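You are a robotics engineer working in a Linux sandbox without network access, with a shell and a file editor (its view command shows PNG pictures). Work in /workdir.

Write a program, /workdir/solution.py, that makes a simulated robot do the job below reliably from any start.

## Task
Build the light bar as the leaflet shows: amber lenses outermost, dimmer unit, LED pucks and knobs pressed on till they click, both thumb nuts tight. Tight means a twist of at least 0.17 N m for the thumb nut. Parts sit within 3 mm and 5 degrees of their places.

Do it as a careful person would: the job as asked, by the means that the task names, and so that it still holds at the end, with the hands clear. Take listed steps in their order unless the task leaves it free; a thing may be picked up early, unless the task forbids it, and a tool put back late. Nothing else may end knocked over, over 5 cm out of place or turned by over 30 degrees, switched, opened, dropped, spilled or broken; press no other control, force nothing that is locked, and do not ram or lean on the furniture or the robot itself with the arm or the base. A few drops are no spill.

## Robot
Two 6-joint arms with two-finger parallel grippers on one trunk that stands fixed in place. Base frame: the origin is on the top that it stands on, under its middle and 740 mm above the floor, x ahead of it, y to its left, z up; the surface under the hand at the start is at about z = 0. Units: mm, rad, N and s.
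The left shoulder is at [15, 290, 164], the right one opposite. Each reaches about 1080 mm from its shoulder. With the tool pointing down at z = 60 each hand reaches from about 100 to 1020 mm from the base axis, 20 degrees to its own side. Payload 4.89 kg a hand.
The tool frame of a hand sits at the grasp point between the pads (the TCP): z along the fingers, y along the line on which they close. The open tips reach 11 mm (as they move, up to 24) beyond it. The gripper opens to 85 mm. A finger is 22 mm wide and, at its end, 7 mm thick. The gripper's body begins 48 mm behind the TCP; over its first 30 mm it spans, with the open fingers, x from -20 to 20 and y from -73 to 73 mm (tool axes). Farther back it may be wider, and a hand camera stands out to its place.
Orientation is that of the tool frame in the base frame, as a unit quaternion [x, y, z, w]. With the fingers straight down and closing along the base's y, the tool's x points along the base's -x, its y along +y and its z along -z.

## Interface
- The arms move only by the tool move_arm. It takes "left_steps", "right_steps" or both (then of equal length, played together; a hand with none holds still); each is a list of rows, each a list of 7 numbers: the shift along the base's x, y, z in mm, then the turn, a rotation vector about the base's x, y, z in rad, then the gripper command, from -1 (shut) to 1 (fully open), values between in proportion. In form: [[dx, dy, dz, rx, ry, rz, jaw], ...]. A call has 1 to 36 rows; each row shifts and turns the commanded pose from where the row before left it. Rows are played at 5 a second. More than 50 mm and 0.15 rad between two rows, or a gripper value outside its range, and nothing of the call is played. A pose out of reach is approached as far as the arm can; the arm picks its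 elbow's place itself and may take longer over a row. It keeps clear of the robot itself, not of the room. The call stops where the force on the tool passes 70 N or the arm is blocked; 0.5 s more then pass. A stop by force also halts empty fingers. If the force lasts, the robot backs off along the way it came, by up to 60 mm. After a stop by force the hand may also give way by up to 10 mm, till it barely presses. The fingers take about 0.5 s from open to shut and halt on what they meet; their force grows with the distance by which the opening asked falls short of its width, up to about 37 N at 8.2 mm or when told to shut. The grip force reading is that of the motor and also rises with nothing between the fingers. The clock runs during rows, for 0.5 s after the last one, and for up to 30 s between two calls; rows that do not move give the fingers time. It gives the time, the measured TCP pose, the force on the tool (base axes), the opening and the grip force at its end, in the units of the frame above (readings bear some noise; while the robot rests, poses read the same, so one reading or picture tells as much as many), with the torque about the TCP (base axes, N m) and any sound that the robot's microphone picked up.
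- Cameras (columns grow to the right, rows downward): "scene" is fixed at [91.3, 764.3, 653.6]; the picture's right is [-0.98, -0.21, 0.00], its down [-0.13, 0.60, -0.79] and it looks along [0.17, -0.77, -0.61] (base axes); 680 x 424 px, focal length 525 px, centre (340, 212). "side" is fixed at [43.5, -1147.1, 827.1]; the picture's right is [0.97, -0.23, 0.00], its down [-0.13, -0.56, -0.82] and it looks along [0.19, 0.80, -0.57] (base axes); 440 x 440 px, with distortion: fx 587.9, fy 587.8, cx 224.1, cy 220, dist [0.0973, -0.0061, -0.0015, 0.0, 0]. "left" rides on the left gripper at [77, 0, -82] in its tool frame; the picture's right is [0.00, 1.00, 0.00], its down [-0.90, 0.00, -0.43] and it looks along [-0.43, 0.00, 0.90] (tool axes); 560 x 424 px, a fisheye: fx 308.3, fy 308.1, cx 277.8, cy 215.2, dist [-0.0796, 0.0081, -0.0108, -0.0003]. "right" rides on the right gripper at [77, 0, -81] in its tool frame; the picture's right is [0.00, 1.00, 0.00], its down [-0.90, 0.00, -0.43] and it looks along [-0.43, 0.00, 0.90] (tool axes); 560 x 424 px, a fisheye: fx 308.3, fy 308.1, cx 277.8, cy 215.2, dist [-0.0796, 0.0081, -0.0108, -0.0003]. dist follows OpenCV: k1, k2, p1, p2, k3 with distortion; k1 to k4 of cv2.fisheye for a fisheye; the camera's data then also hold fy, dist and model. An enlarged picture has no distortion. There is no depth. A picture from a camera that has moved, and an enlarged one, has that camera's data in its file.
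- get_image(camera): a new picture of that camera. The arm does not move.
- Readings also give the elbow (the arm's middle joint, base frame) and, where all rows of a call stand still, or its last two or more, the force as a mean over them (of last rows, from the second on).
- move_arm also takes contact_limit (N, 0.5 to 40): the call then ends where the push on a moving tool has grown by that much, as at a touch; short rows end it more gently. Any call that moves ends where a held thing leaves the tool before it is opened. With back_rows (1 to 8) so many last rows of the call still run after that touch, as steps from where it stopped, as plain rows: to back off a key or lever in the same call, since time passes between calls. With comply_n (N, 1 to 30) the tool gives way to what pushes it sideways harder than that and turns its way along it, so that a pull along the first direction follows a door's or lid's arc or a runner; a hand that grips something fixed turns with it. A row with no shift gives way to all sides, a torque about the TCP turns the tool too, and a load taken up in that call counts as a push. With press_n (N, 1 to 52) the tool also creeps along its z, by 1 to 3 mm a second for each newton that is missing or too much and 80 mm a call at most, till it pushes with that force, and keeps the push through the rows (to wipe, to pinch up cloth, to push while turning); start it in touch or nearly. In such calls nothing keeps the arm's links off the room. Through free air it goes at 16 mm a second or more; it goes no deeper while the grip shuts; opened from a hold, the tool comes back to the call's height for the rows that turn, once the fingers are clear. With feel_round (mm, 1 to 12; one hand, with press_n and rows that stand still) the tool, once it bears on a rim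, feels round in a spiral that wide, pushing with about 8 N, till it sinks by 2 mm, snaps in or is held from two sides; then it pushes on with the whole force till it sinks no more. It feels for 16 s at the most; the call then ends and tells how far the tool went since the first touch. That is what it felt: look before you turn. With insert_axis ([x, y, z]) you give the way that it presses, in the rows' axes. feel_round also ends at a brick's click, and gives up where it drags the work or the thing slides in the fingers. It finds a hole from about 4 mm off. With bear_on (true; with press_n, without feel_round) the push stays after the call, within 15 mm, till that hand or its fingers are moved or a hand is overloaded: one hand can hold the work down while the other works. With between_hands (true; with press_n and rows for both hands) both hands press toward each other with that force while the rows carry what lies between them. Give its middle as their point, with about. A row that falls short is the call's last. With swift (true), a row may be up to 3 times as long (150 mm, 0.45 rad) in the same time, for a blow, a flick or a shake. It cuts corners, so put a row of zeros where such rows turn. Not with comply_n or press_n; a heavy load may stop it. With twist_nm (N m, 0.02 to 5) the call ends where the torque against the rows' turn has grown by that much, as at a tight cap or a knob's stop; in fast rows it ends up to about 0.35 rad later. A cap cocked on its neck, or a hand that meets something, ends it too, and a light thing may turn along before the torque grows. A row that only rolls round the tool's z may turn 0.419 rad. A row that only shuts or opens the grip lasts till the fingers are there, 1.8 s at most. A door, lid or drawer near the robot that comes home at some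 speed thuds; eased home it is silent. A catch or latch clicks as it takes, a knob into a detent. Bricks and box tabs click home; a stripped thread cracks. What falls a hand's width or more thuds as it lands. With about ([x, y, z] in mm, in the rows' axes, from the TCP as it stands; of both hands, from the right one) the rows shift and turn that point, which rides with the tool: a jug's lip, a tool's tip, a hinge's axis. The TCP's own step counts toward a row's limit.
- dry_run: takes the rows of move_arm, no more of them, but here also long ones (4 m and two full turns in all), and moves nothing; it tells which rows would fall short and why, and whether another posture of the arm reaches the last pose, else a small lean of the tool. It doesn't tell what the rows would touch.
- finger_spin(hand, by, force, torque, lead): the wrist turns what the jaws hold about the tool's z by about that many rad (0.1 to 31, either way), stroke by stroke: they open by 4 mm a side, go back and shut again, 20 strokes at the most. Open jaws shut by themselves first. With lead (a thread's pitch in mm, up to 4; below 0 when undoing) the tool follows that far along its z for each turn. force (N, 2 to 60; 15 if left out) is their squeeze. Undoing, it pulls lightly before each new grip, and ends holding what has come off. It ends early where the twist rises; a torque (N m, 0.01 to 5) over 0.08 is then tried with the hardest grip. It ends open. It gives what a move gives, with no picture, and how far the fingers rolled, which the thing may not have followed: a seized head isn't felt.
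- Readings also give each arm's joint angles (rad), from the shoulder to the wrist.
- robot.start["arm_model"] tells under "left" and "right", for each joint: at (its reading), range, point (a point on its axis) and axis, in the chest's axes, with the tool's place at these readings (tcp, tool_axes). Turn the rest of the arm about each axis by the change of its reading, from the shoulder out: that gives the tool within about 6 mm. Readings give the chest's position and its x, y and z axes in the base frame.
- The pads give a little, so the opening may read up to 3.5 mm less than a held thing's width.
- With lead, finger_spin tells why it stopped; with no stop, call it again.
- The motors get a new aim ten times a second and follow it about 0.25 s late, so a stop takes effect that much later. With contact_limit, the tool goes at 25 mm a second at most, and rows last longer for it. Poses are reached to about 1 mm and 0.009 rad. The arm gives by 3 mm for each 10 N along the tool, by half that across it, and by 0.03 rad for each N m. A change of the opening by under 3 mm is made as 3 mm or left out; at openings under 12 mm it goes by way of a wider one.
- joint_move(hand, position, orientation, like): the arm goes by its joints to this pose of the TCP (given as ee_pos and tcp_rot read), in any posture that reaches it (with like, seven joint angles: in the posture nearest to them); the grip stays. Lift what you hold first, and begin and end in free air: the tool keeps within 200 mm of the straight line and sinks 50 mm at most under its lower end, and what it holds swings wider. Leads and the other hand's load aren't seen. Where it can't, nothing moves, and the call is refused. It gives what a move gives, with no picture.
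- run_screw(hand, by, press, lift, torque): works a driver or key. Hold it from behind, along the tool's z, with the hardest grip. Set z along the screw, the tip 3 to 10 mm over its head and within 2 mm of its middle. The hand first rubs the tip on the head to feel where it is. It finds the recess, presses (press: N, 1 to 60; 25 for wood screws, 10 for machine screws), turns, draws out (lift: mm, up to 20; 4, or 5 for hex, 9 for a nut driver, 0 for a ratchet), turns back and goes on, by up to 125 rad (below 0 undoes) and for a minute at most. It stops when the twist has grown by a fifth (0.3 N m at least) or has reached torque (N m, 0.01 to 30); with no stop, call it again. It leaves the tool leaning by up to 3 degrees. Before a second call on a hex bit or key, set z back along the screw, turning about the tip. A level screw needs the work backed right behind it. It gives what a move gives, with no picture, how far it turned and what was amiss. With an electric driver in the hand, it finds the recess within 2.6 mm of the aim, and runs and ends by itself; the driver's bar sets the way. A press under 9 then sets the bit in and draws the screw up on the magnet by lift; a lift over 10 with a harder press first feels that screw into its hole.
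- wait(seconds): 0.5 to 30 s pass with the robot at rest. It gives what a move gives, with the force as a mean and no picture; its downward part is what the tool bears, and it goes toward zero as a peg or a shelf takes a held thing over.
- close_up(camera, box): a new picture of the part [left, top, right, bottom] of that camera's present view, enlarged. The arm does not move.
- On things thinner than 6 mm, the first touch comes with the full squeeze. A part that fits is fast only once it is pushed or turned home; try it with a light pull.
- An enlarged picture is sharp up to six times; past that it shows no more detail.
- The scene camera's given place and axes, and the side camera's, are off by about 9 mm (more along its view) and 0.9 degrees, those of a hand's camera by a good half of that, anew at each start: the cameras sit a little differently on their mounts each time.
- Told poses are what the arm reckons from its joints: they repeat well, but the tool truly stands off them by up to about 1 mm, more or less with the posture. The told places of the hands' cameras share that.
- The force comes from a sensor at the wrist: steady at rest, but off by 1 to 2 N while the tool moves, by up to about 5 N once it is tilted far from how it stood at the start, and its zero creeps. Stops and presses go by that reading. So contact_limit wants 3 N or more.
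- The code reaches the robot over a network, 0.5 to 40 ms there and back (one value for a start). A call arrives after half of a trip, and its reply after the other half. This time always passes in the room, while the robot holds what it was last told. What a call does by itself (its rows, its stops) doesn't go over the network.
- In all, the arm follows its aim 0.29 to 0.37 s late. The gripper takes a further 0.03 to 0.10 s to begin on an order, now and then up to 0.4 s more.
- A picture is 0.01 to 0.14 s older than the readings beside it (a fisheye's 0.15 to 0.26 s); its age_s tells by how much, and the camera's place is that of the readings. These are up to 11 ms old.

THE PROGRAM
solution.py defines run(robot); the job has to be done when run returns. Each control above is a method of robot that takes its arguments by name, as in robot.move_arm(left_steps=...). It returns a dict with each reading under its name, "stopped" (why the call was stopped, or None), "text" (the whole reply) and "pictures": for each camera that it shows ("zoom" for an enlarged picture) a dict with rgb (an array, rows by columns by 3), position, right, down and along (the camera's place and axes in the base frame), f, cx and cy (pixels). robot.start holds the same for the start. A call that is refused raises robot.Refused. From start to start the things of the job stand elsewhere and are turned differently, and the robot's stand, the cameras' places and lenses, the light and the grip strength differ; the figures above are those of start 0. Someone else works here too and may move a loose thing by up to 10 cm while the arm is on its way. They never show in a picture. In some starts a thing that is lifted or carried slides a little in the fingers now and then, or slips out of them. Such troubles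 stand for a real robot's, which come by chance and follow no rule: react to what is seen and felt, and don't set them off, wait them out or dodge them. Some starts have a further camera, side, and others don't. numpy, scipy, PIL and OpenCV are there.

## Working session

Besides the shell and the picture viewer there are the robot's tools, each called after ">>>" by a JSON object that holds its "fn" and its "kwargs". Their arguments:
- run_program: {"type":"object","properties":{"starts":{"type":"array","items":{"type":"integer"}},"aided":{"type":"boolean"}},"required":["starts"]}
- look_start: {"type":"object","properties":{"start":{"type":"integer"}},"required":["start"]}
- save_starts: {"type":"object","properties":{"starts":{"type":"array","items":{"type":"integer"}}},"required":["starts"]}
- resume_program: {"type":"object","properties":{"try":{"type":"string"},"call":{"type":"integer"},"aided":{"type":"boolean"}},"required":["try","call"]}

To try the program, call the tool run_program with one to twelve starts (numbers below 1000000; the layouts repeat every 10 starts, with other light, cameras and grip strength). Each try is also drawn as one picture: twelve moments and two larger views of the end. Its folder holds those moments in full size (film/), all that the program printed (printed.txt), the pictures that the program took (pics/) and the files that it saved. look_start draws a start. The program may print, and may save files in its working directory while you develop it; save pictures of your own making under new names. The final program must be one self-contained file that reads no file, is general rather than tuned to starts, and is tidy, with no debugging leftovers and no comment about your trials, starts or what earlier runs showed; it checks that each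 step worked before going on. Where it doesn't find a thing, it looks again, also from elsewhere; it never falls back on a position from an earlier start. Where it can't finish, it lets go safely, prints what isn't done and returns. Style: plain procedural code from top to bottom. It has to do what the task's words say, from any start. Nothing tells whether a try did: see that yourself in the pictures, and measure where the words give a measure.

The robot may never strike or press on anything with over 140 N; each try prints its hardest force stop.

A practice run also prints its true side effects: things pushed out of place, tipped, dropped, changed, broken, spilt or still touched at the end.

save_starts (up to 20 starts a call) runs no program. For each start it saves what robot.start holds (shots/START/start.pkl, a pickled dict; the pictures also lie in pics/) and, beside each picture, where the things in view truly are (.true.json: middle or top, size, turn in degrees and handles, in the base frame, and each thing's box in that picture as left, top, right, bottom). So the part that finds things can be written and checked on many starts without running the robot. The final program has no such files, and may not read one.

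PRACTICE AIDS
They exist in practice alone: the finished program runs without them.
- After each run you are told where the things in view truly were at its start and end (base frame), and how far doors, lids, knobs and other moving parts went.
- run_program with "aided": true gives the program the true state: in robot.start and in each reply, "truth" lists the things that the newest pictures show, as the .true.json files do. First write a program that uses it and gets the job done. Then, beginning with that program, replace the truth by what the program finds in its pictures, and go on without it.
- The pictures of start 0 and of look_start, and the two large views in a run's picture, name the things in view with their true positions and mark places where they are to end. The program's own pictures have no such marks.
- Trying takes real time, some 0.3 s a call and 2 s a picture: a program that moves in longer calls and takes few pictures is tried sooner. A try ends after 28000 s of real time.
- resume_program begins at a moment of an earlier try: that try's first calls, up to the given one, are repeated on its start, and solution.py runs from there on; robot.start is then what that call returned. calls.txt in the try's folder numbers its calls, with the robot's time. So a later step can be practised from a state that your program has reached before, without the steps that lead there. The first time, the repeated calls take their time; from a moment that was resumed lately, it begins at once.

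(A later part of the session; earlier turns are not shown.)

```bash
cd /workdir && ls && cat explib.py && cat mont.py && cat meas.py
```

```text
cal0.pkl
e1.py
e2.py
e3.py
e4.py
e5.py
e6.py
e7.py
e8.py
explib.py
m1.py
m2.py
m3.py
m4.py
meas.py
mont.py
pics
plot.py
runs
shots
solution.py
start0
v
import numpy as np, cv2, pickle, time
from scipy.spatial.transform import Rotation as Rot
DOWN=np.array([[-1.,0,0],[0,1,0],[0,0,-1]])
S={}
def Rz(a): return Rot.from_euler('z',a,degrees=True).as_matrix()
def Ry(a): return Rot.from_euler('y',a,degrees=True).as_matrix()
def Rx(a): return Rot.from_euler('x',a,degrees=True).as_matrix()
def pose(h):
    r=S['r']; return np.array(r[h+'_ee_pos'],float),Rot.from_quat(r[h+'_tcp_rot']).as_matrix()
def goto(robot,h,p,R,jaw=1,step=40,**kw):
    p0,R0=pose(h); d=np.array(p)-p0; w=Rot.from_matrix(R@R0.T).as_rotvec()
    n=max(1,int(np.ceil(max(np.linalg.norm(d)/step,np.linalg.norm(w)/0.14))))
    rows=[list(map(float,[*(d/n),*(w/n),jaw]))]*n
    while rows:
        S['r']=robot.move_arm(**{h+'_steps':rows[:36]},**kw); rows=rows[36:]
        if S['r']['stopped']: print('STOP',S['r']['stopped']); break
    return S['r']
def campose(tgt,yaw,tilt,dist):
    # tool pose so that the camera looks at tgt from dist; tool tilted about its y by tilt
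    R=Rz(yaw)@Ry(tilt)@DOWN
    al=R@np.array([-0.4316,0,0.9021]); c=np.array(tgt)-dist*al
    return c-R@np.array([77,0,-82.]),R
SAVE=[]
def zoom(robot,h,box,name=''):
    r=robot.close_up(camera=h,box=box); p=dict(r['pictures']['zoom']); p['name']=name; p['hand']=h; p['state']={k:v for k,v in S['r'].items() if k not in('pictures','arm_model')}
    SAVE.append(p); return p
def cbox(w,cx=278,cy=215): return [int(cx-w/2),int(cy-w/2),int(cx+w/2),int(cy+w/2)]
import re
def dry(robot,h,ps):
    p0,R0=pose(h); rows=[]
    for p,R in ps:
        d=np.array(p)-p0; w=Rot.from_matrix(R@R0.T).as_rotvec()
        rows.append(list(map(float,[*d,*w,1]))); p0,R0=np.array(p,float),R
    return robot.dry_run(**{h+'_steps':rows})
import cv2,numpy as np,pickle,sys
def mont(ims,cols,out,size=None,labels=None):
    ims=[i.copy() for i in ims]
    if size: ims=[cv2.resize(i,(size,int(size*i.shape[0]/i.shape[1])),interpolation=cv2.INTER_AREA) for i in ims]
    H=max(i.shape[0] for i in ims);W=max(i.shape[1] for i in ims)
    rows=(len(ims)+cols-1)//cols
    M=np.zeros((rows*H,cols*W,3),np.uint8)
    for k,i in enumerate(ims):
        if labels is not None: cv2.putText(i,str(labels[k]),(5,18),0,0.6,(0,255,255),2)
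        M[k//cols*H:k//cols*H+i.shape[0],k%cols*W:k%cols*W+i.shape[1]]=i
    cv2.imwrite(out,M)
if __name__=='__main__':
    P=pickle.load(open(sys.argv[1],'rb')); idx=eval(sys.argv[2]); idx=[i for i in idx if i<len(P)]
    mont([P[i]['rgb'][...,::-1] for i in idx],int(sys.argv[3]),sys.argv[4],int(sys.argv[5]) if len(sys.argv)>5 else None,idx)
import numpy as np, cv2, pickle
from scipy.spatial.transform import Rotation as Rot
from scipy.optimize import least_squares
from scipy.ndimage import map_coordinates
from mont import mont
def cam(p,cal):
    A=np.array([p['right'],p['down'],p['along']],float); U,_,V=np.linalg.svd(A); A=U@V
    C=np.array(p['position'])+A.T@cal[:3]; A=Rot.from_rotvec(cal[3:6]/1000).as_matrix()@A
    return C,A
def proj(p,cal,P):
    C,A=cam(p,cal); Q=(P-C)@A.T
    fs=1+(cal[6]/1000 if len(cal)>6 else 0)
    return Q[:,:2]/Q[:,2:]*p['f']*fs+[p['cx']-.5,p['cy']-.5]
def circle(x,y,z,r,pol,side=0,n=48):
    a=(np.arange(n)+.5)*2*np.pi/n; O=np.c_[np.cos(a),np.sin(a),0*a]
    return np.c_[np.array([x,y,z])+r*O,-O[:,1],O[:,0],0*a,O,np.full(n,pol),np.full(n,side)]
def rect(x,y,z,a,b,pol,side=0,na=20,nb=16):
    out=[]
    for s in (1,-1):
        for t in np.linspace(-1,1,na+2)[1:-1]: out.append([x+a*t,y+s*b,z,1,0,0,0,s,0,pol,side])
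        for t in np.linspace(-1,1,nb+2)[1:-1]: out.append([x+a*s,y+t*b,z,0,1,0,s,0,0,pol,side])
    return np.array(out)
def place(E,pose):
    R=(Rot.from_euler('z',pose[3],degrees=True)*Rot.from_rotvec([pose[4]/1000,pose[5]/1000,0])).as_matrix()
    return np.c_[E[:,:3]@R.T+pose[:3],E[:,3:6]@R.T,E[:,6:9]@R.T,E[:,9:]]
def prep(p):
    if 'g' not in p: p['g']=cv2.GaussianBlur(p['rgb'].astype(np.float32),(0,0),0.8)
    return p['g']
def normals(p,cal,W):
    uv=proj(p,cal,W[:,:3]); t=proj(p,cal,W[:,:3]+.01*W[:,3:6])-uv; o=proj(p,cal,W[:,:3]+.01*W[:,6:9])-uv
    n=np.c_[t[:,1],-t[:,0]]; n/=np.linalg.norm(n,axis=1)[:,None]; n*=np.sign((n*o).sum(1))[:,None]
    C,_=cam(p,cal); face=((C-W[:,:3])*W[:,6:9]).sum(1)
    h,w=p['rgb'].shape[:2]
    ok=(W[:,10]*face>=0)&(uv>4).all(1)&(uv<[w-5,h-5]).all(1)
    return uv,n,ok
def search(p,cal,W,rad,thr=2.0):
    g=prep(p); uv,n,ok=normals(p,cal,W)
    s=np.arange(-rad-1,rad+1.01,.5); t=np.c_[-n[:,1],n[:,0]]
    prof=0
    for k in (-2,-1,0,1,2):
        X=(uv[:,None]+n[:,None]*s[None,:,None]+t[:,None]*k).astype(np.float32)
        prof=prof+cv2.remap(g,X[...,0],X[...,1],cv2.INTER_CUBIC,borderMode=cv2.BORDER_REPLICATE)/5
    d=prof[:,2:]-prof[:,:-2]; s=s[1:-1]
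    m=np.linalg.norm(d,axis=2)/np.sqrt(3); m=np.where(W[:,9:10]*d.sum(2)>=0,m,0)
    pk=(m[:,1:-1]>=m[:,2:])&(m[:,1:-1]>m[:,:-2])
    sc=pk*m[:,1:-1]*np.exp(-.5*(s[1:-1]/(rad*.7))**2); k=sc.argmax(1)+1; i=np.arange(len(k))
    a,b,c=m[i,k-1],m[i,k],m[i,k+1]; off=s[k]+.25*(a-c)/np.minimum(a-2*b+c,-1e-6)
    ok&=(sc.max(1)>0)&(b>thr)
    return uv+n*off[:,None],n,ok
def coarse(p,cal,W,rad):
    g=cv2.GaussianBlur(prep(p).mean(2),(0,0),1.5); gx=cv2.Sobel(g,-1,1,0)/8; gy=cv2.Sobel(g,-1,0,1)/8
    uv,n,ok=normals(p,cal,W); uv,n,pol=uv[ok],n[ok],W[ok,9]
    d=np.stack(np.meshgrid(np.arange(-rad,rad+1),np.arange(-rad,rad+1)),-1).reshape(-1,2)
    X=(uv[None]+d[:,None]).astype(np.float32)
    v=cv2.remap(gx,X[...,0],X[...,1],1)*n[:,0]+cv2.remap(gy,X[...,0],X[...,1],1)*n[:,1]
    v=np.where(pol==0,abs(v),v*pol); return d[np.tanh(v/4).sum(1).argmax()]
def draw(p,cal,W,scale=1):
    im=cv2.resize(p['rgb'][...,::-1],None,fx=scale,fy=scale,interpolation=cv2.INTER_CUBIC); uv,n,ok=normals(p,cal,W)
    for q in uv[ok]: cv2.circle(im,tuple(int(round(((x+.5)*scale-.5)*16)) for x in q),16,(0,0,255),-1,cv2.LINE_AA,4)
    return im
def solve(views,model,x,free,rads,verbose=True,thr=2.0):
    """model(x,i)->(cal,W)"""
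    keys=[(k,j) for k in free for j in range(np.size(x[k]))] if not isinstance(free,dict) else [(k,j) for k in free for j in free[k]]
    x={k:np.atleast_1d(np.array(v,float)).copy() for k,v in x.items()}
    def put(v):
        for (k,j),u in zip(keys,v): x[k][j]=u
    for rad in rads:
        M=[]
        for i,p in enumerate(views):
            cal,W=model(x,i)
            if rad<0:
                uv,n,ok=normals(p,cal,W); M.append((uv+coarse(p,cal,W,-rad),n,ok))
            else: M.append(search(p,cal,W,rad,thr))
        def res(v,split=False):
            put(v); out=[]
            for i,p in enumerate(views):
                cal,W=model(x,i); q,n,ok=M[i]; out.append(((proj(p,cal,W[ok,:3])-q[ok])*n[ok]).sum(1))
            return out if split else np.concatenate(out)
        s=least_squares(res,[x[k][j] for k,j in keys],loss='cauchy',f_scale=max(.4,abs(rad)/5),max_nfev=12,diff_step=None,x_scale='jac')
        r=res(s.x,True)
    if verbose: print('med',[round(float(np.median(abs(u))),2) if len(u) else None for u in r])
    return x
```

```bash
cd /workdir && ls shots/0 shots/0/pics runs runs/011* && python3 -c "
import pickle
s=pickle.load(open('shots/0/start.pkl','rb'))
for k,v in s.items():
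    if k=='pictures':
        for c,p in v.items(): print(c,{a:(b if a!='rgb' else b.shape) for a,b in p.items()})
    else: print(k,v)
"
```

```text
runs:
002_start0
003_start0
004_start0
005_start0
006_start0
007_start0
008_start0
009_start0
010_start0
011_start0

runs/011_start0:
calls.txt
film
film.png
pics
printed.txt
save.pkl
solution.py

shots/0:
pics
start.pkl

shots/0/pics:
000_left.json
000_left.png
000_left.true.json
000_right.json
000_right.png
000_right.true.json
000_scene.json
000_scene.png
000_scene.true.json
000_side.json
000_side.png
000_side.true.json
stopped None
text time: 0.0
left_ee_pos: [550.7, 107.3, 294.0]
left_tcp_rot: [0.0, 1.0, 0.0, 0.0]
left_contact_force: [0.0, 0.0, 0.0]
left_ft_torque: [0.0, 0.0, 0.0]
left_gripper_width: 85.1
left_grasp_force: 0.0
left_joint angles: [0.335, 0.182, 0.0, 1.506, 1.689, 1.571, 0.335]
left_elbow: [129.9, 388.0, 582.0]
right_ee_pos: [496.9, -404.7, 339.5]
right_tcp_rot: [0.0, 1.0, -0.001, -0.001]
right_contact_force: [0.0, 0.0, 0.0]
right_ft_torque: [0.0, 0.0, 0.0]
right_gripper_width: 85.1
right_grasp_force: 0.3
right_joint angles: [-0.276, -0.178, 0.0, 1.751, 1.573, 1.573, -0.276]
right_elbow: [-11.1, -393.1, 581.8]
chest position: [0.0, 0.1, 164.1]
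chest axes: [[1.0, -0.0002, 0.0], [0.0002, 1.0, 0.0], [0.0, 0.0, 1.0]]
time 0.0
left_ee_pos [550.7, 107.3, 294.0]
left_tcp_rot [0.0, 1.0, 0.0, 0.0]
left_contact_force [0.0, 0.0, 0.0]
left_ft_torque [0.0, 0.0, 0.0]
left_gripper_width 85.1
left_grasp_force 0.0
left_joint angles [0.335, 0.182, 0.0, 1.506, 1.689, 1.571, 0.335]
left_elbow [129.9, 388.0, 582.0]
right_ee_pos [496.9, -404.7, 339.5]
right_tcp_rot [0.0, 1.0, -0.001, -0.001]
right_contact_force [0.0, 0.0, 0.0]
right_ft_torque [0.0, 0.0, 0.0]
right_gripper_width 85.1
right_grasp_force 0.3
right_joint angles [-0.276, -0.178, 0.0, 1.751, 1.573, 1.573, -0.276]
right_elbow [-11.1, -393.1, 581.8]
chest position [0.0, 0.1, 164.1]
chest axes [[1.0, -0.0002, 0.0], [0.0002, 1.0, 0.0], [0.0, 0.0, 1.0]]
scene {'position': array([ 91.3, 764.3, 653.6]), 'right': array([-0.9776, -0.2104,  0.    ]), 'down': array([-0.1289,  0.5988, -0.7904]), 'along': array([ 0.1663, -0.7727, -0.6125]), 'f': 525.4, 'cx': 340.0, 'cy': 212.0, 'age_s': 0.06, 'rgb': (424, 680, 3)}
right {'position': array([ 420.2, -405.2,  421. ]), 'right': array([ 5.0e-04,  1.0e+00, -3.2e-03]), 'down': array([9.024e-01, 9.000e-04, 4.308e-01]), 'along': array([ 0.4308, -0.0031, -0.9024]), 'f': 308.3, 'cx': 277.8, 'cy': 215.2, 'fy': 308.1, 'dist': array([-0.0796,  0.0081, -0.0108, -0.0003]), 'model': 'fisheye', 'age_s': 0.186, 'rgb': (424, 560, 3)}
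left {'position': array([474. , 107.3, 375.8]), 'right': array([ 7.0e-04,  1.0e+00, -1.4e-03]), 'down': array([ 9.021e-01, -1.000e-04,  4.316e-01]), 'along': array([ 0.4316, -0.0015, -0.9021]), 'f': 308.3, 'cx': 277.8, 'cy': 215.2, 'fy': 308.1, 'dist': array([-0.0796,  0.0081, -0.0108, -0.0003]), 'model': 'fisheye', 'age_s': 0.203, 'rgb': (424, 560, 3)}
side {'position': array([   43.5, -1147.1,   827.1]), 'right': array([ 0.9724, -0.2334,  0.    ]), 'down': array([-0.1339, -0.5578, -0.8191]), 'along': array([ 0.1912,  0.7965, -0.5736]), 'f': 587.9, 'cx': 224.1, 'cy': 220.0, 'fy': 587.8, 'dist': array([ 0.0973, -0.0061, -0.0015,  0.    ,  0.    ]), 'model': 'radial', 'age_s': 0.06, 'rgb': (440, 440, 3)}
arm_model {'left': {'at': [0.33475, 0.18169, 0.0, 1.50692, 1.68878, 1.5701, 0.33475], 'range': [[-2.96706, 2.96706], [-1.65806, 1.95477], [0.0, 0.0], [0.03491, 2.86234], [-1.15192, 4.76475], [-2.96706, 2.96706], [-3.05433, 3.05433]], 'point': [[60.0, 420.0, 0.0], [14.7, 289.7, 0.0], [14.7, 289.7, 0.0], [130.3, 388.2, 418.0], [497.9, 260.3, 371.9], [456.2, 140.3, 371.9], [550.7, 107.4, 272.0]], 'axis': [[0.0, 0.0, -1.0], [0.3285, 0.9445, 0.0], [0.0, 0.0, 0.0], [0.3285, 0.9445, 0.0], [-0.3285, -0.9445, 0.0], [0.9445, -0.3285, 0.0002], [0.0, 0.0007, 1.0]], 'slides': [False, False, False, False, False, False, False], 'tcp': [550.7, 107.3, 129.9], 'tool_axes': [[-1.0, -0.0001, 0.0], [-0.0001, 1.0, -0.0007], [0.0, -0.0007, -1.0]]}, 'right': {'at': [-0.27541, -0.17872, 0.0, 1.75126, 1.57219, 1.57324, -0.27576], 'range': [[-2.96706, 2.96706], [-1.65806, 1.95477], [0.0, 0.0], [0.03491, 2.86234], [-1.15192, 4.76475], [-2.96706, 2.96706], [-3.05433, 3.05433]], 'point': [[60.0, -420.0, 0.0], [97.5, -287.2, 0.0], [97.5, -287.2, 0.0], [-10.8, -392.7, 418.3], [366.4, -499.3, 417.6], [401.0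, -377.1, 417.6], [497.1, -404.5, 317.5]], 'axis': [[0.0, 0.0, 1.0], [0.2719, 0.9623, 0.0], [0.0, 0.0, 0.0], [0.2719, 0.9623, 0.0], [-0.2719, -0.9623, 0.0], [-0.9623, 0.2719, 0.0003], [-0.0009, -0.0022, -1.0]], 'slides': [False, False, False, False, False, False, False], 'tcp': [497.0, -404.8, 175.5], 'tool_axes': [[-1.0, -0.0004, 0.0009], [-0.0004, 1.0, -0.0022], [-0.0009, -0.0022, -1.0]]}}
```

View /workdir/start0/pics/000_scene.png

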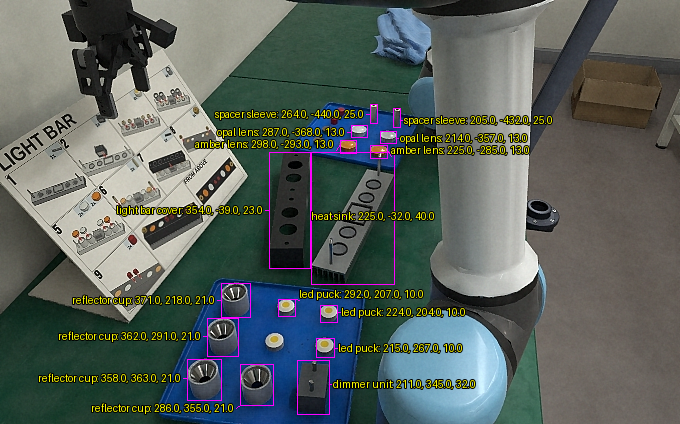

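```bash
cd /workdir && cat e7.py && cat m3.py | head -80 && cat shots/0/pics/000_scene.true.json | head -c 5000 && python3 -c "
import pickle
for r in ['003','006','009','010','011']:
    P=pickle.load(open(f'runs/{r}_start0/save.pkl','rb'))
    print(r,[(i,p['hand'][0],p['name']) for i,p in enumerate(P)])
"
```

```text
def run(robot):
    S['r']=robot.start
    def z(h,b,n=''):
        robot.wait(seconds=0.5); zoom(robot,h,b,n)
    goto(robot,'left',[370,130,350],Ry(10)@DOWN)
    z('left',[128,0,428,300]); zoom(robot,'left',[110,20,446,260]); zoom(robot,'left',[110,240,230,360]);zoom(robot,'left',[330,240,450,360]); zoom(robot,'left',[120,104,440,424])
    goto(robot,'left',[330,100,250],Ry(45)@DOWN); z('left',cbox(250,278,150))
    goto(robot,'left',[330,200,250],Rz(-60)@DOWN)
    goto(robot,'left',[200,200,200],Rz(-130)@Ry(-20)@DOWN); z('left',cbox(250,278,200))
    goto(robot,'left',[330,200,250],Rz(-60)@DOWN)
    goto(robot,'left',[370,400,350],Ry(10)@DOWN); z('left',[128,0,428,300])
    goto(robot,'right',[370,-400,350],Ry(10)@DOWN); z('right',[128,0,428,300])
    goto(robot,'left',[400,345,200],Ry(50)@DOWN); z('left',cbox(200,278,130))
    # the right hand looks at the left gripper
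    goto(robot,'left',[350,60,250],Rz(-90)@DOWN,jaw=-0.3)
    p,R=campose([350,60,280],90,-60,300); print(p)
    goto(robot,'right',[350,-300,300],Rz(90)@DOWN)
    goto(robot,'right',p,R); z('right',cbox(200))
    goto(robot,'left',[350,60,250],Rz(0)@DOWN,jaw=-0.3); z('right',cbox(260))
    pickle.dump(SAVE,open('save.pkl','wb'))
from meas import *
np.set_printoptions(precision=2,suppress=True,linewidth=200)
P=pickle.load(open('runs/010_start0/save.pkl','rb'))
cal=pickle.load(open('cal0.pkl','rb'))
def ray(p,u,v):
    C,A=cam(p,cal[p['hand']]); return C,A.T@[(u-p['cx']+.5)/p['f'],(v-p['cy']+.5)/p['f'],1]
def hit(p,u,v,ax,val):
    C,d=ray(p,u,v); return C+d*(val-C[ax])/d[ax]
k=560/440
print('post foot',[hit(P[5],(u-440)*k,(v-440)*k,2,0) for u,v in ((567,643),(521,612),(615,600))],[hit(P[6],(u-880)*k,(v-440)*k,2,0) for u,v in ((1078,749),(1025,772),(1130,775))])
print('bracket',[hit(P[5],(u-440)*k,(v-440)*k,2,z) for z in (100,130) for u,v in ((505,578),(575,586))])
print('leaf foot',[hit(P[4],u*k,(v-440)*k,2,0) for u,v in ((60,605),(309,625))])
for u,v in ((1066,982),(1052,982),(1040,995),(1038,1063),(1003,1070),(960,1170),(975,1185),(1012,1195),(1020,1240),(1095,1127),(1127,982),(1233,1170)):
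    print('side',hit(P[10],(u-880)*k,(v-880)*k,1,60-11)-[350,60,250])
for u,v in ((1521,1010),(1553,1010),(1515,1070),(1558,1070),(1509,1110),(1565,1110),(1486,1200),(1592,1200),(1458,1170),(1458,1225),(1630,1180),(1660,1168),(1678,1200),(1648,1216)):
    print('front',hit(P[11],(u-1320)*k,(v-880)*k,1,60)-[350,60,250])
# finger corners in tool frame at x=+11
def tool(p):
    s=p['state'];h=p['hand']; return np.array(s[h+'_ee_pos']),Rot.from_quat(s[h+'_tcp_rot']).as_matrix()
for i,pts in ((2,((1147,88),(1115,89),(997,311),(934,309),(989,338))),(3,((1546,91),(1580,92),(1692,310),(1746,312),(1690,341)))):
    for u,v in pts:
        C,d=ray(P[i],(u-440*i)*k,v*k); o,R=tool(P[i]); C=R.T@(C-o); d=R.T@d
        print(i,C+d*(11-C[0])/d[0])
for p in P[:10]:
    o,R=tool(p); A=np.array([p['right'],p['down'],p['along']]); print(R.T@(p['position']-o),(A@R).round(4).ravel()*100,p['f'],p['cx'],p['cy'])
{"time_s": 0.0, "things": [{"name": "heat sink", "centre": [225.0, -32.0, 40.0], "size": [312.0, 60.0, 79.0], "yaw": -97.0, "tilt": 0, "foot_top_z": [0.0, 79.0], "box": [311, 152, 394, 284]}, {"name": "reflector cup", "centre": [286.0, 355.0, 21.0], "size": [40.0, 40.0, 34.0], "yaw": -85.0, "tilt": 0, "foot_top_z": [4.0, 39.0], "box": [240, 364, 273, 405]}, {"name": "amber lens", "centre": [225.0, -285.0, 13.0], "size": [38.0, 38.0, 18.0], "yaw": -97.0, "tilt": 0, "foot_top_z": [4.0, 22.0], "box": [370, 145, 387, 158]}, {"name": "reflector cup", "centre": [358.0, 363.0, 21.0], "size": [40.0, 40.0, 34.0], "yaw": -85.0, "tilt": 0, "foot_top_z": [4.0, 39.0], "box": [187, 359, 221, 400]}, {"name": "opal lens", "centre": [287.0, -368.0, 13.0], "size": [38.0, 38.0, 18.0], "yaw": -97.0, "tilt": 0, "foot_top_z": [4.0, 22.0], "box": [351, 125, 367, 137]}, {"name": "reflector cup", "centre": [362.0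, 291.0, 21.0], "size": [40.0, 40.0, 34.0], "yaw": -85.0, "tilt": 0, "foot_top_z": [4.0, 39.0], "box": [207, 318, 238, 356]}, {"name": "opal lens", "centre": [214.0, -357.0, 13.0], "size": [38.0, 38.0, 18.0], "yaw": -97.0, "tilt": 0, "foot_top_z": [4.0, 22.0], "box": [380, 131, 396, 143]}, {"name": "reflector cup", "centre": [371.0, 218.0, 21.0], "size": [40.0, 40.0, 34.0], "yaw": -85.0, "tilt": 0, "foot_top_z": [4.0, 39.0], "box": [221, 283, 250, 317]}, {"name": "amber lens", "centre": [298.0, -293.0, 13.0], "size": [38.0, 38.0, 18.0], "yaw": -97.0, "tilt": 0, "foot_top_z": [4.0, 22.0], "box": [340, 140, 356, 153]}, {"name": "light bar cover", "centre": [354.0, -39.0, 23.0], "size": [308.0, 56.0, 46.0], "yaw": -77.0, "tilt": 0, "foot_top_z": [0.0, 46.0], "box": [269, 152, 310, 268]}, {"name": "spacer sleeve", "centre": [205.0, -432.0, 25.0], "size": [14.0, 14.0, 43.0], "yaw": -97.0, "tilt": 0, "foot_top_z": [4.0, 47.0], "box": [393, 108, 400, 127]}, {"name": "spacer sleeve", "centre": [264.0, -440.0, 25.0], "size": [14.0, 14.0, 43.0], "yaw": -97.0, "tilt": 0, "foot_top_z": [4.0, 47.0], "box": [370, 104, 377, 123]}, {"name": "dimmer unit", "centre": [211.0, 345.0, 32.0], "size": [50.0, 36.0, 56.0], "yaw": -82.0, "tilt": 0, "foot_top_z": [4.0, 60.0], "box": [297, 360, 329, 414]}, {"name": "led puck", "centre": [215.0, 267.0, 10.0], "size": [26.0, 26.0, 12.0], "yaw": -85.0, "tilt": 0, "foot_top_z": [4.0, 17.0], "box": [316, 338, 334, 357]}, {"name": "led puck", "centre": [224.0, 204.0, 10.0], "size": [26.0, 26.0, 12.0], "yaw": -85.0, "tilt": 0, "foot_top_z": [4.0, 17.0], "box": [320, 305, 337, 322]}, {"name": "led puck", "centre": [292.0, 207.0, 10.0], "size": [26.0, 26.0, 12.0], "yaw": -85.0, "tilt": 0, "foot_top_z": [4.0, 17.0], "box": [278, 299, 295, 316]}]}003 [(0, 'l',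 'leaf'), (1, 'l', ''), (2, 'l', ''), (3, 'l', ''), (4, 'l', ''), (5, 'l', ''), (6, 'l', ''), (7, 'l', ''), (8, 'l', ''), (9, 'l', ''), (10, 'l', ''), (11, 'l', ''), (12, 'l', ''), (13, 'l', ''), (14, 'l', ''), (15, 'l', ''), (16, 'r', ''), (17, 'r', ''), (18, 'r', ''), (19, 'r', ''), (20, 'r', ''), (21, 'r', ''), (22, 'r', ''), (23, 'r', '')]
006 [(0, 'l', 'finger'), (1, 'l', 'finger'), (2, 'l', 'finger'), (3, 'l', 'finger'), (4, 'l', 'finger'), (5, 'l', 'finger'), (6, 'l', 'finger'), (7, 'l', 'finger')]
009 [(0, 'l', 'sink'), (1, 'l', 'sink'), (2, 'l', 'sink'), (3, 'l', 'sink'), (4, 'l', 'sink'), (5, 'l', 'sink'), (6, 'l', 'sink'), (7, 'l', 'sink'), (8, 'l', 'sink'), (9, 'l', 'sink'), (10, 'l', 'sink'), (11, 'l', 'sink'), (12, 'l', 'sink'), (13, 'l', 'sink'), (14, 'l', 'stud'), (15, 'l', 'stud'), (16, 'l', 'stud'), (17, 'l', 'stud'), (18, 'l', 'cover'), (19, 'l', 'cover'), (20, 'l', 'cover'), (21, 'l', 'cover'), (22, 'r', 'sink'), (23, 'r', 'sink'), (24, 'r', 'sink'), (25, 'r', 'sink'), (26, 'r', 'sink'), (27, 'r', 'sink'), (28, 'r', 'sink'), (29, 'r', 'sink'), (30, 'r', 'sink'), (31, 'r', 'sink'), (32, 'r', 'sink'), (33, 'r', 'sink'), (34, 'r', 'sink'), (35, 'r', 'sink'), (36, 'r', 'stud'), (37, 'r', 'stud'), (38, 'r', 'stud'), (39, 'r', 'stud'), (40, 'r', 'cover'), (41, 'r', 'cover'), (42, 'r', 'cover'), (43, 'r', 'cover'), (44, 'l', 'dimmer'), (45, 'l', 'dimmer'), (46, 'l', 'dimmer'), (47, 'r', 'lens'), (48, 'r', 'lens'), (49, 'r', 'lens')]
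010 [(0, 'l', ''), (1, 'l', ''), (2, 'l', ''), (3, 'l', ''), (4, 'l', ''), (5, 'l', ''), (6, 'l', ''), (7, 'l', ''), (8, 'r', ''), (9, 'l', ''), (10, 'r', ''), (11, 'r', '')]
011 [(0, 'l', array([0.2, 0. , 0. , 0. , 0. , 0. ])), (1, 'l', array([0.4, 0. , 0. , 0. , 0. , 0. ])), (2, 'l', array([0.6, 0. , 0. , 0. , 0. , 0. ])), (3, 'l', array([0.8, 0. , 0. , 0. , 0. , 0. ])), (4, 'l', array([1., 0., 0., 0., 0., 0.])), (5, 'l', array([1.2, 0. , 0. , 0. , 0. , 0. ])), (6, 'l', array([1.4, 0. , 0. , 0. , 0. , 0. ])), (7, 'l', array([1.6, 0. , 0. , 0. , 0. , 0. ])), (8, 'l', array([1.8, 0. , 0. , 0. , 0. , 0. ])), (9, 'l', array([2., 0., 0., 0., 0., 0.])), (10, 'l', array([2.2, 0. , 0. , 0. , 0. , 0. ])), (11, 'l', array([2.4, 0. , 0. , 0. , 0. , 0. ])), (12, 'l', array([2.2, 0. , 0. , 0. , 0. , 0. ])), (13, 'l', array([2., 0., 0., 0., 0., 0.])), (14, 'l', array([1.8, 0. , 0. , 0. , 0. , 0. ])), (15, 'l', array([1.6, 0. , 0. , 0. , 0. , 0. ])), (16, 'l', array([1.4, 0. , 0. , 0. , 0. , 0. ])), (17, 'l', array([1.2, 0. , 0. , 0. , 0. , 0. ])), (18, 'l', array([1., 0., 0., 0., 0., 0.])), (19, 'l', array([0.8, 0. , 0. , 0. , 0. , 0. ])), (20, 'l', array([0.6, 0. , 0. , 0. , 0. , 0. ])), (21, 'l', array([0.4, 0. , 0. , 0. , 0. , 0. ])), (22, 'l', array([0.2, 0. , 0. , 0. , 0. , 0. ])), (23, 'l', array([5.55111512e-17, 0.00000000e+00, 0.00000000e+00, 0.00000000e+00,
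       0.00000000e+00, 0.00000000e+00])), (24, 'l', array([ 1.0956935 , -1.84170629, -3.67221181,  0.        ,  0.        ,
        0.        ])), (25, 'l', array([-3.86777892,  2.50616191,  3.30204462,  0.        ,  0.        ,
        0.        ])), (26, 'l', array([0.85308621, 1.83597249, 0.34899993, 0.        , 0.        ,
       0.        ])), (27, 'l', array([ 3.48057939,  2.52682843, -3.978092  ,  0.        ,  0.        ,
        0.        ])), (28, 'l', array([ 2.85923421, -3.7313154 ,  1.83724357,  0.        ,  0.        ,
        0.        ])), (29, 'l', array([-2.59475504,  2.90543138,  0.33168976,  0.        ,  0.        ,
        0.        ])), (30, 'l', array([-1.60230488, -0.61850223, -3.77344263,  0.        ,  0.        ,
        0.        ])), (31, 'l', array([-3.00573379,  1.36499532,  1.17751609,  0.        ,  0.        ,
        0.        ])), (32, 'l', array([ 0.92308089, -0.93057957,  3.97767949,  0.        ,  0.        ,
        0.        ])), (33, 'l', array([3.84668271, 1.48433588, 1.20367421, 0.        , 0.        ,
       0.        ])), (34, 'l', array([ 1.50757384, -0.88862861, -2.91922796,  0.        ,  0.        ,
        0.        ])), (35, 'l', array([ 1.77190672,  0.20283458, -1.518065  ,  0.        ,  0.        ,
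        0.        ])), (36, 'l', array([-0.11331713,  3.11590267,  3.47234813,  0.        ,  0.        ,
        0.        ])), (37, 'l', array([-1.13763843,  0.57223865, -1.42504487,  0.        ,  0.        ,
        0.        ])), (38, 'l', array([ 0.75440024, -1.2967102 , -0.867048  ,  0.        ,  0.        ,
        0.        ])), (39, 'l', array([ 3.12219482, -2.18273925,  0.98549716,  0.        ,  0.        ,
        0.        ])), (40, 'l', array([-3.32787725,  2.66115318,  2.29678646,  0.        ,  0.        ,
        0.        ])), (41, 'l', array([-2.08504446,  3.01187385, -3.53145572,  0.        ,  0.        ,
        0.        ])), (42, 'l', array([-1.31106352, -2.79776426, -0.39728507,  0.        ,  0.        ,
        0.        ])), (43, 'l', array([ 2.37059416, -2.15486233, -3.58382959,  0.        ,  0.        ,
        0.        ]))]
```

```bash
cd /workdir && python3 mont.py runs/010_start0/save.pkl "[0,7,8,4,2,3]" 3 v/a.png 560 && python3 mont.py runs/003_start0/save.pkl "range(0,24)" 6 v/b.png 320
```

```text
(no output)
```

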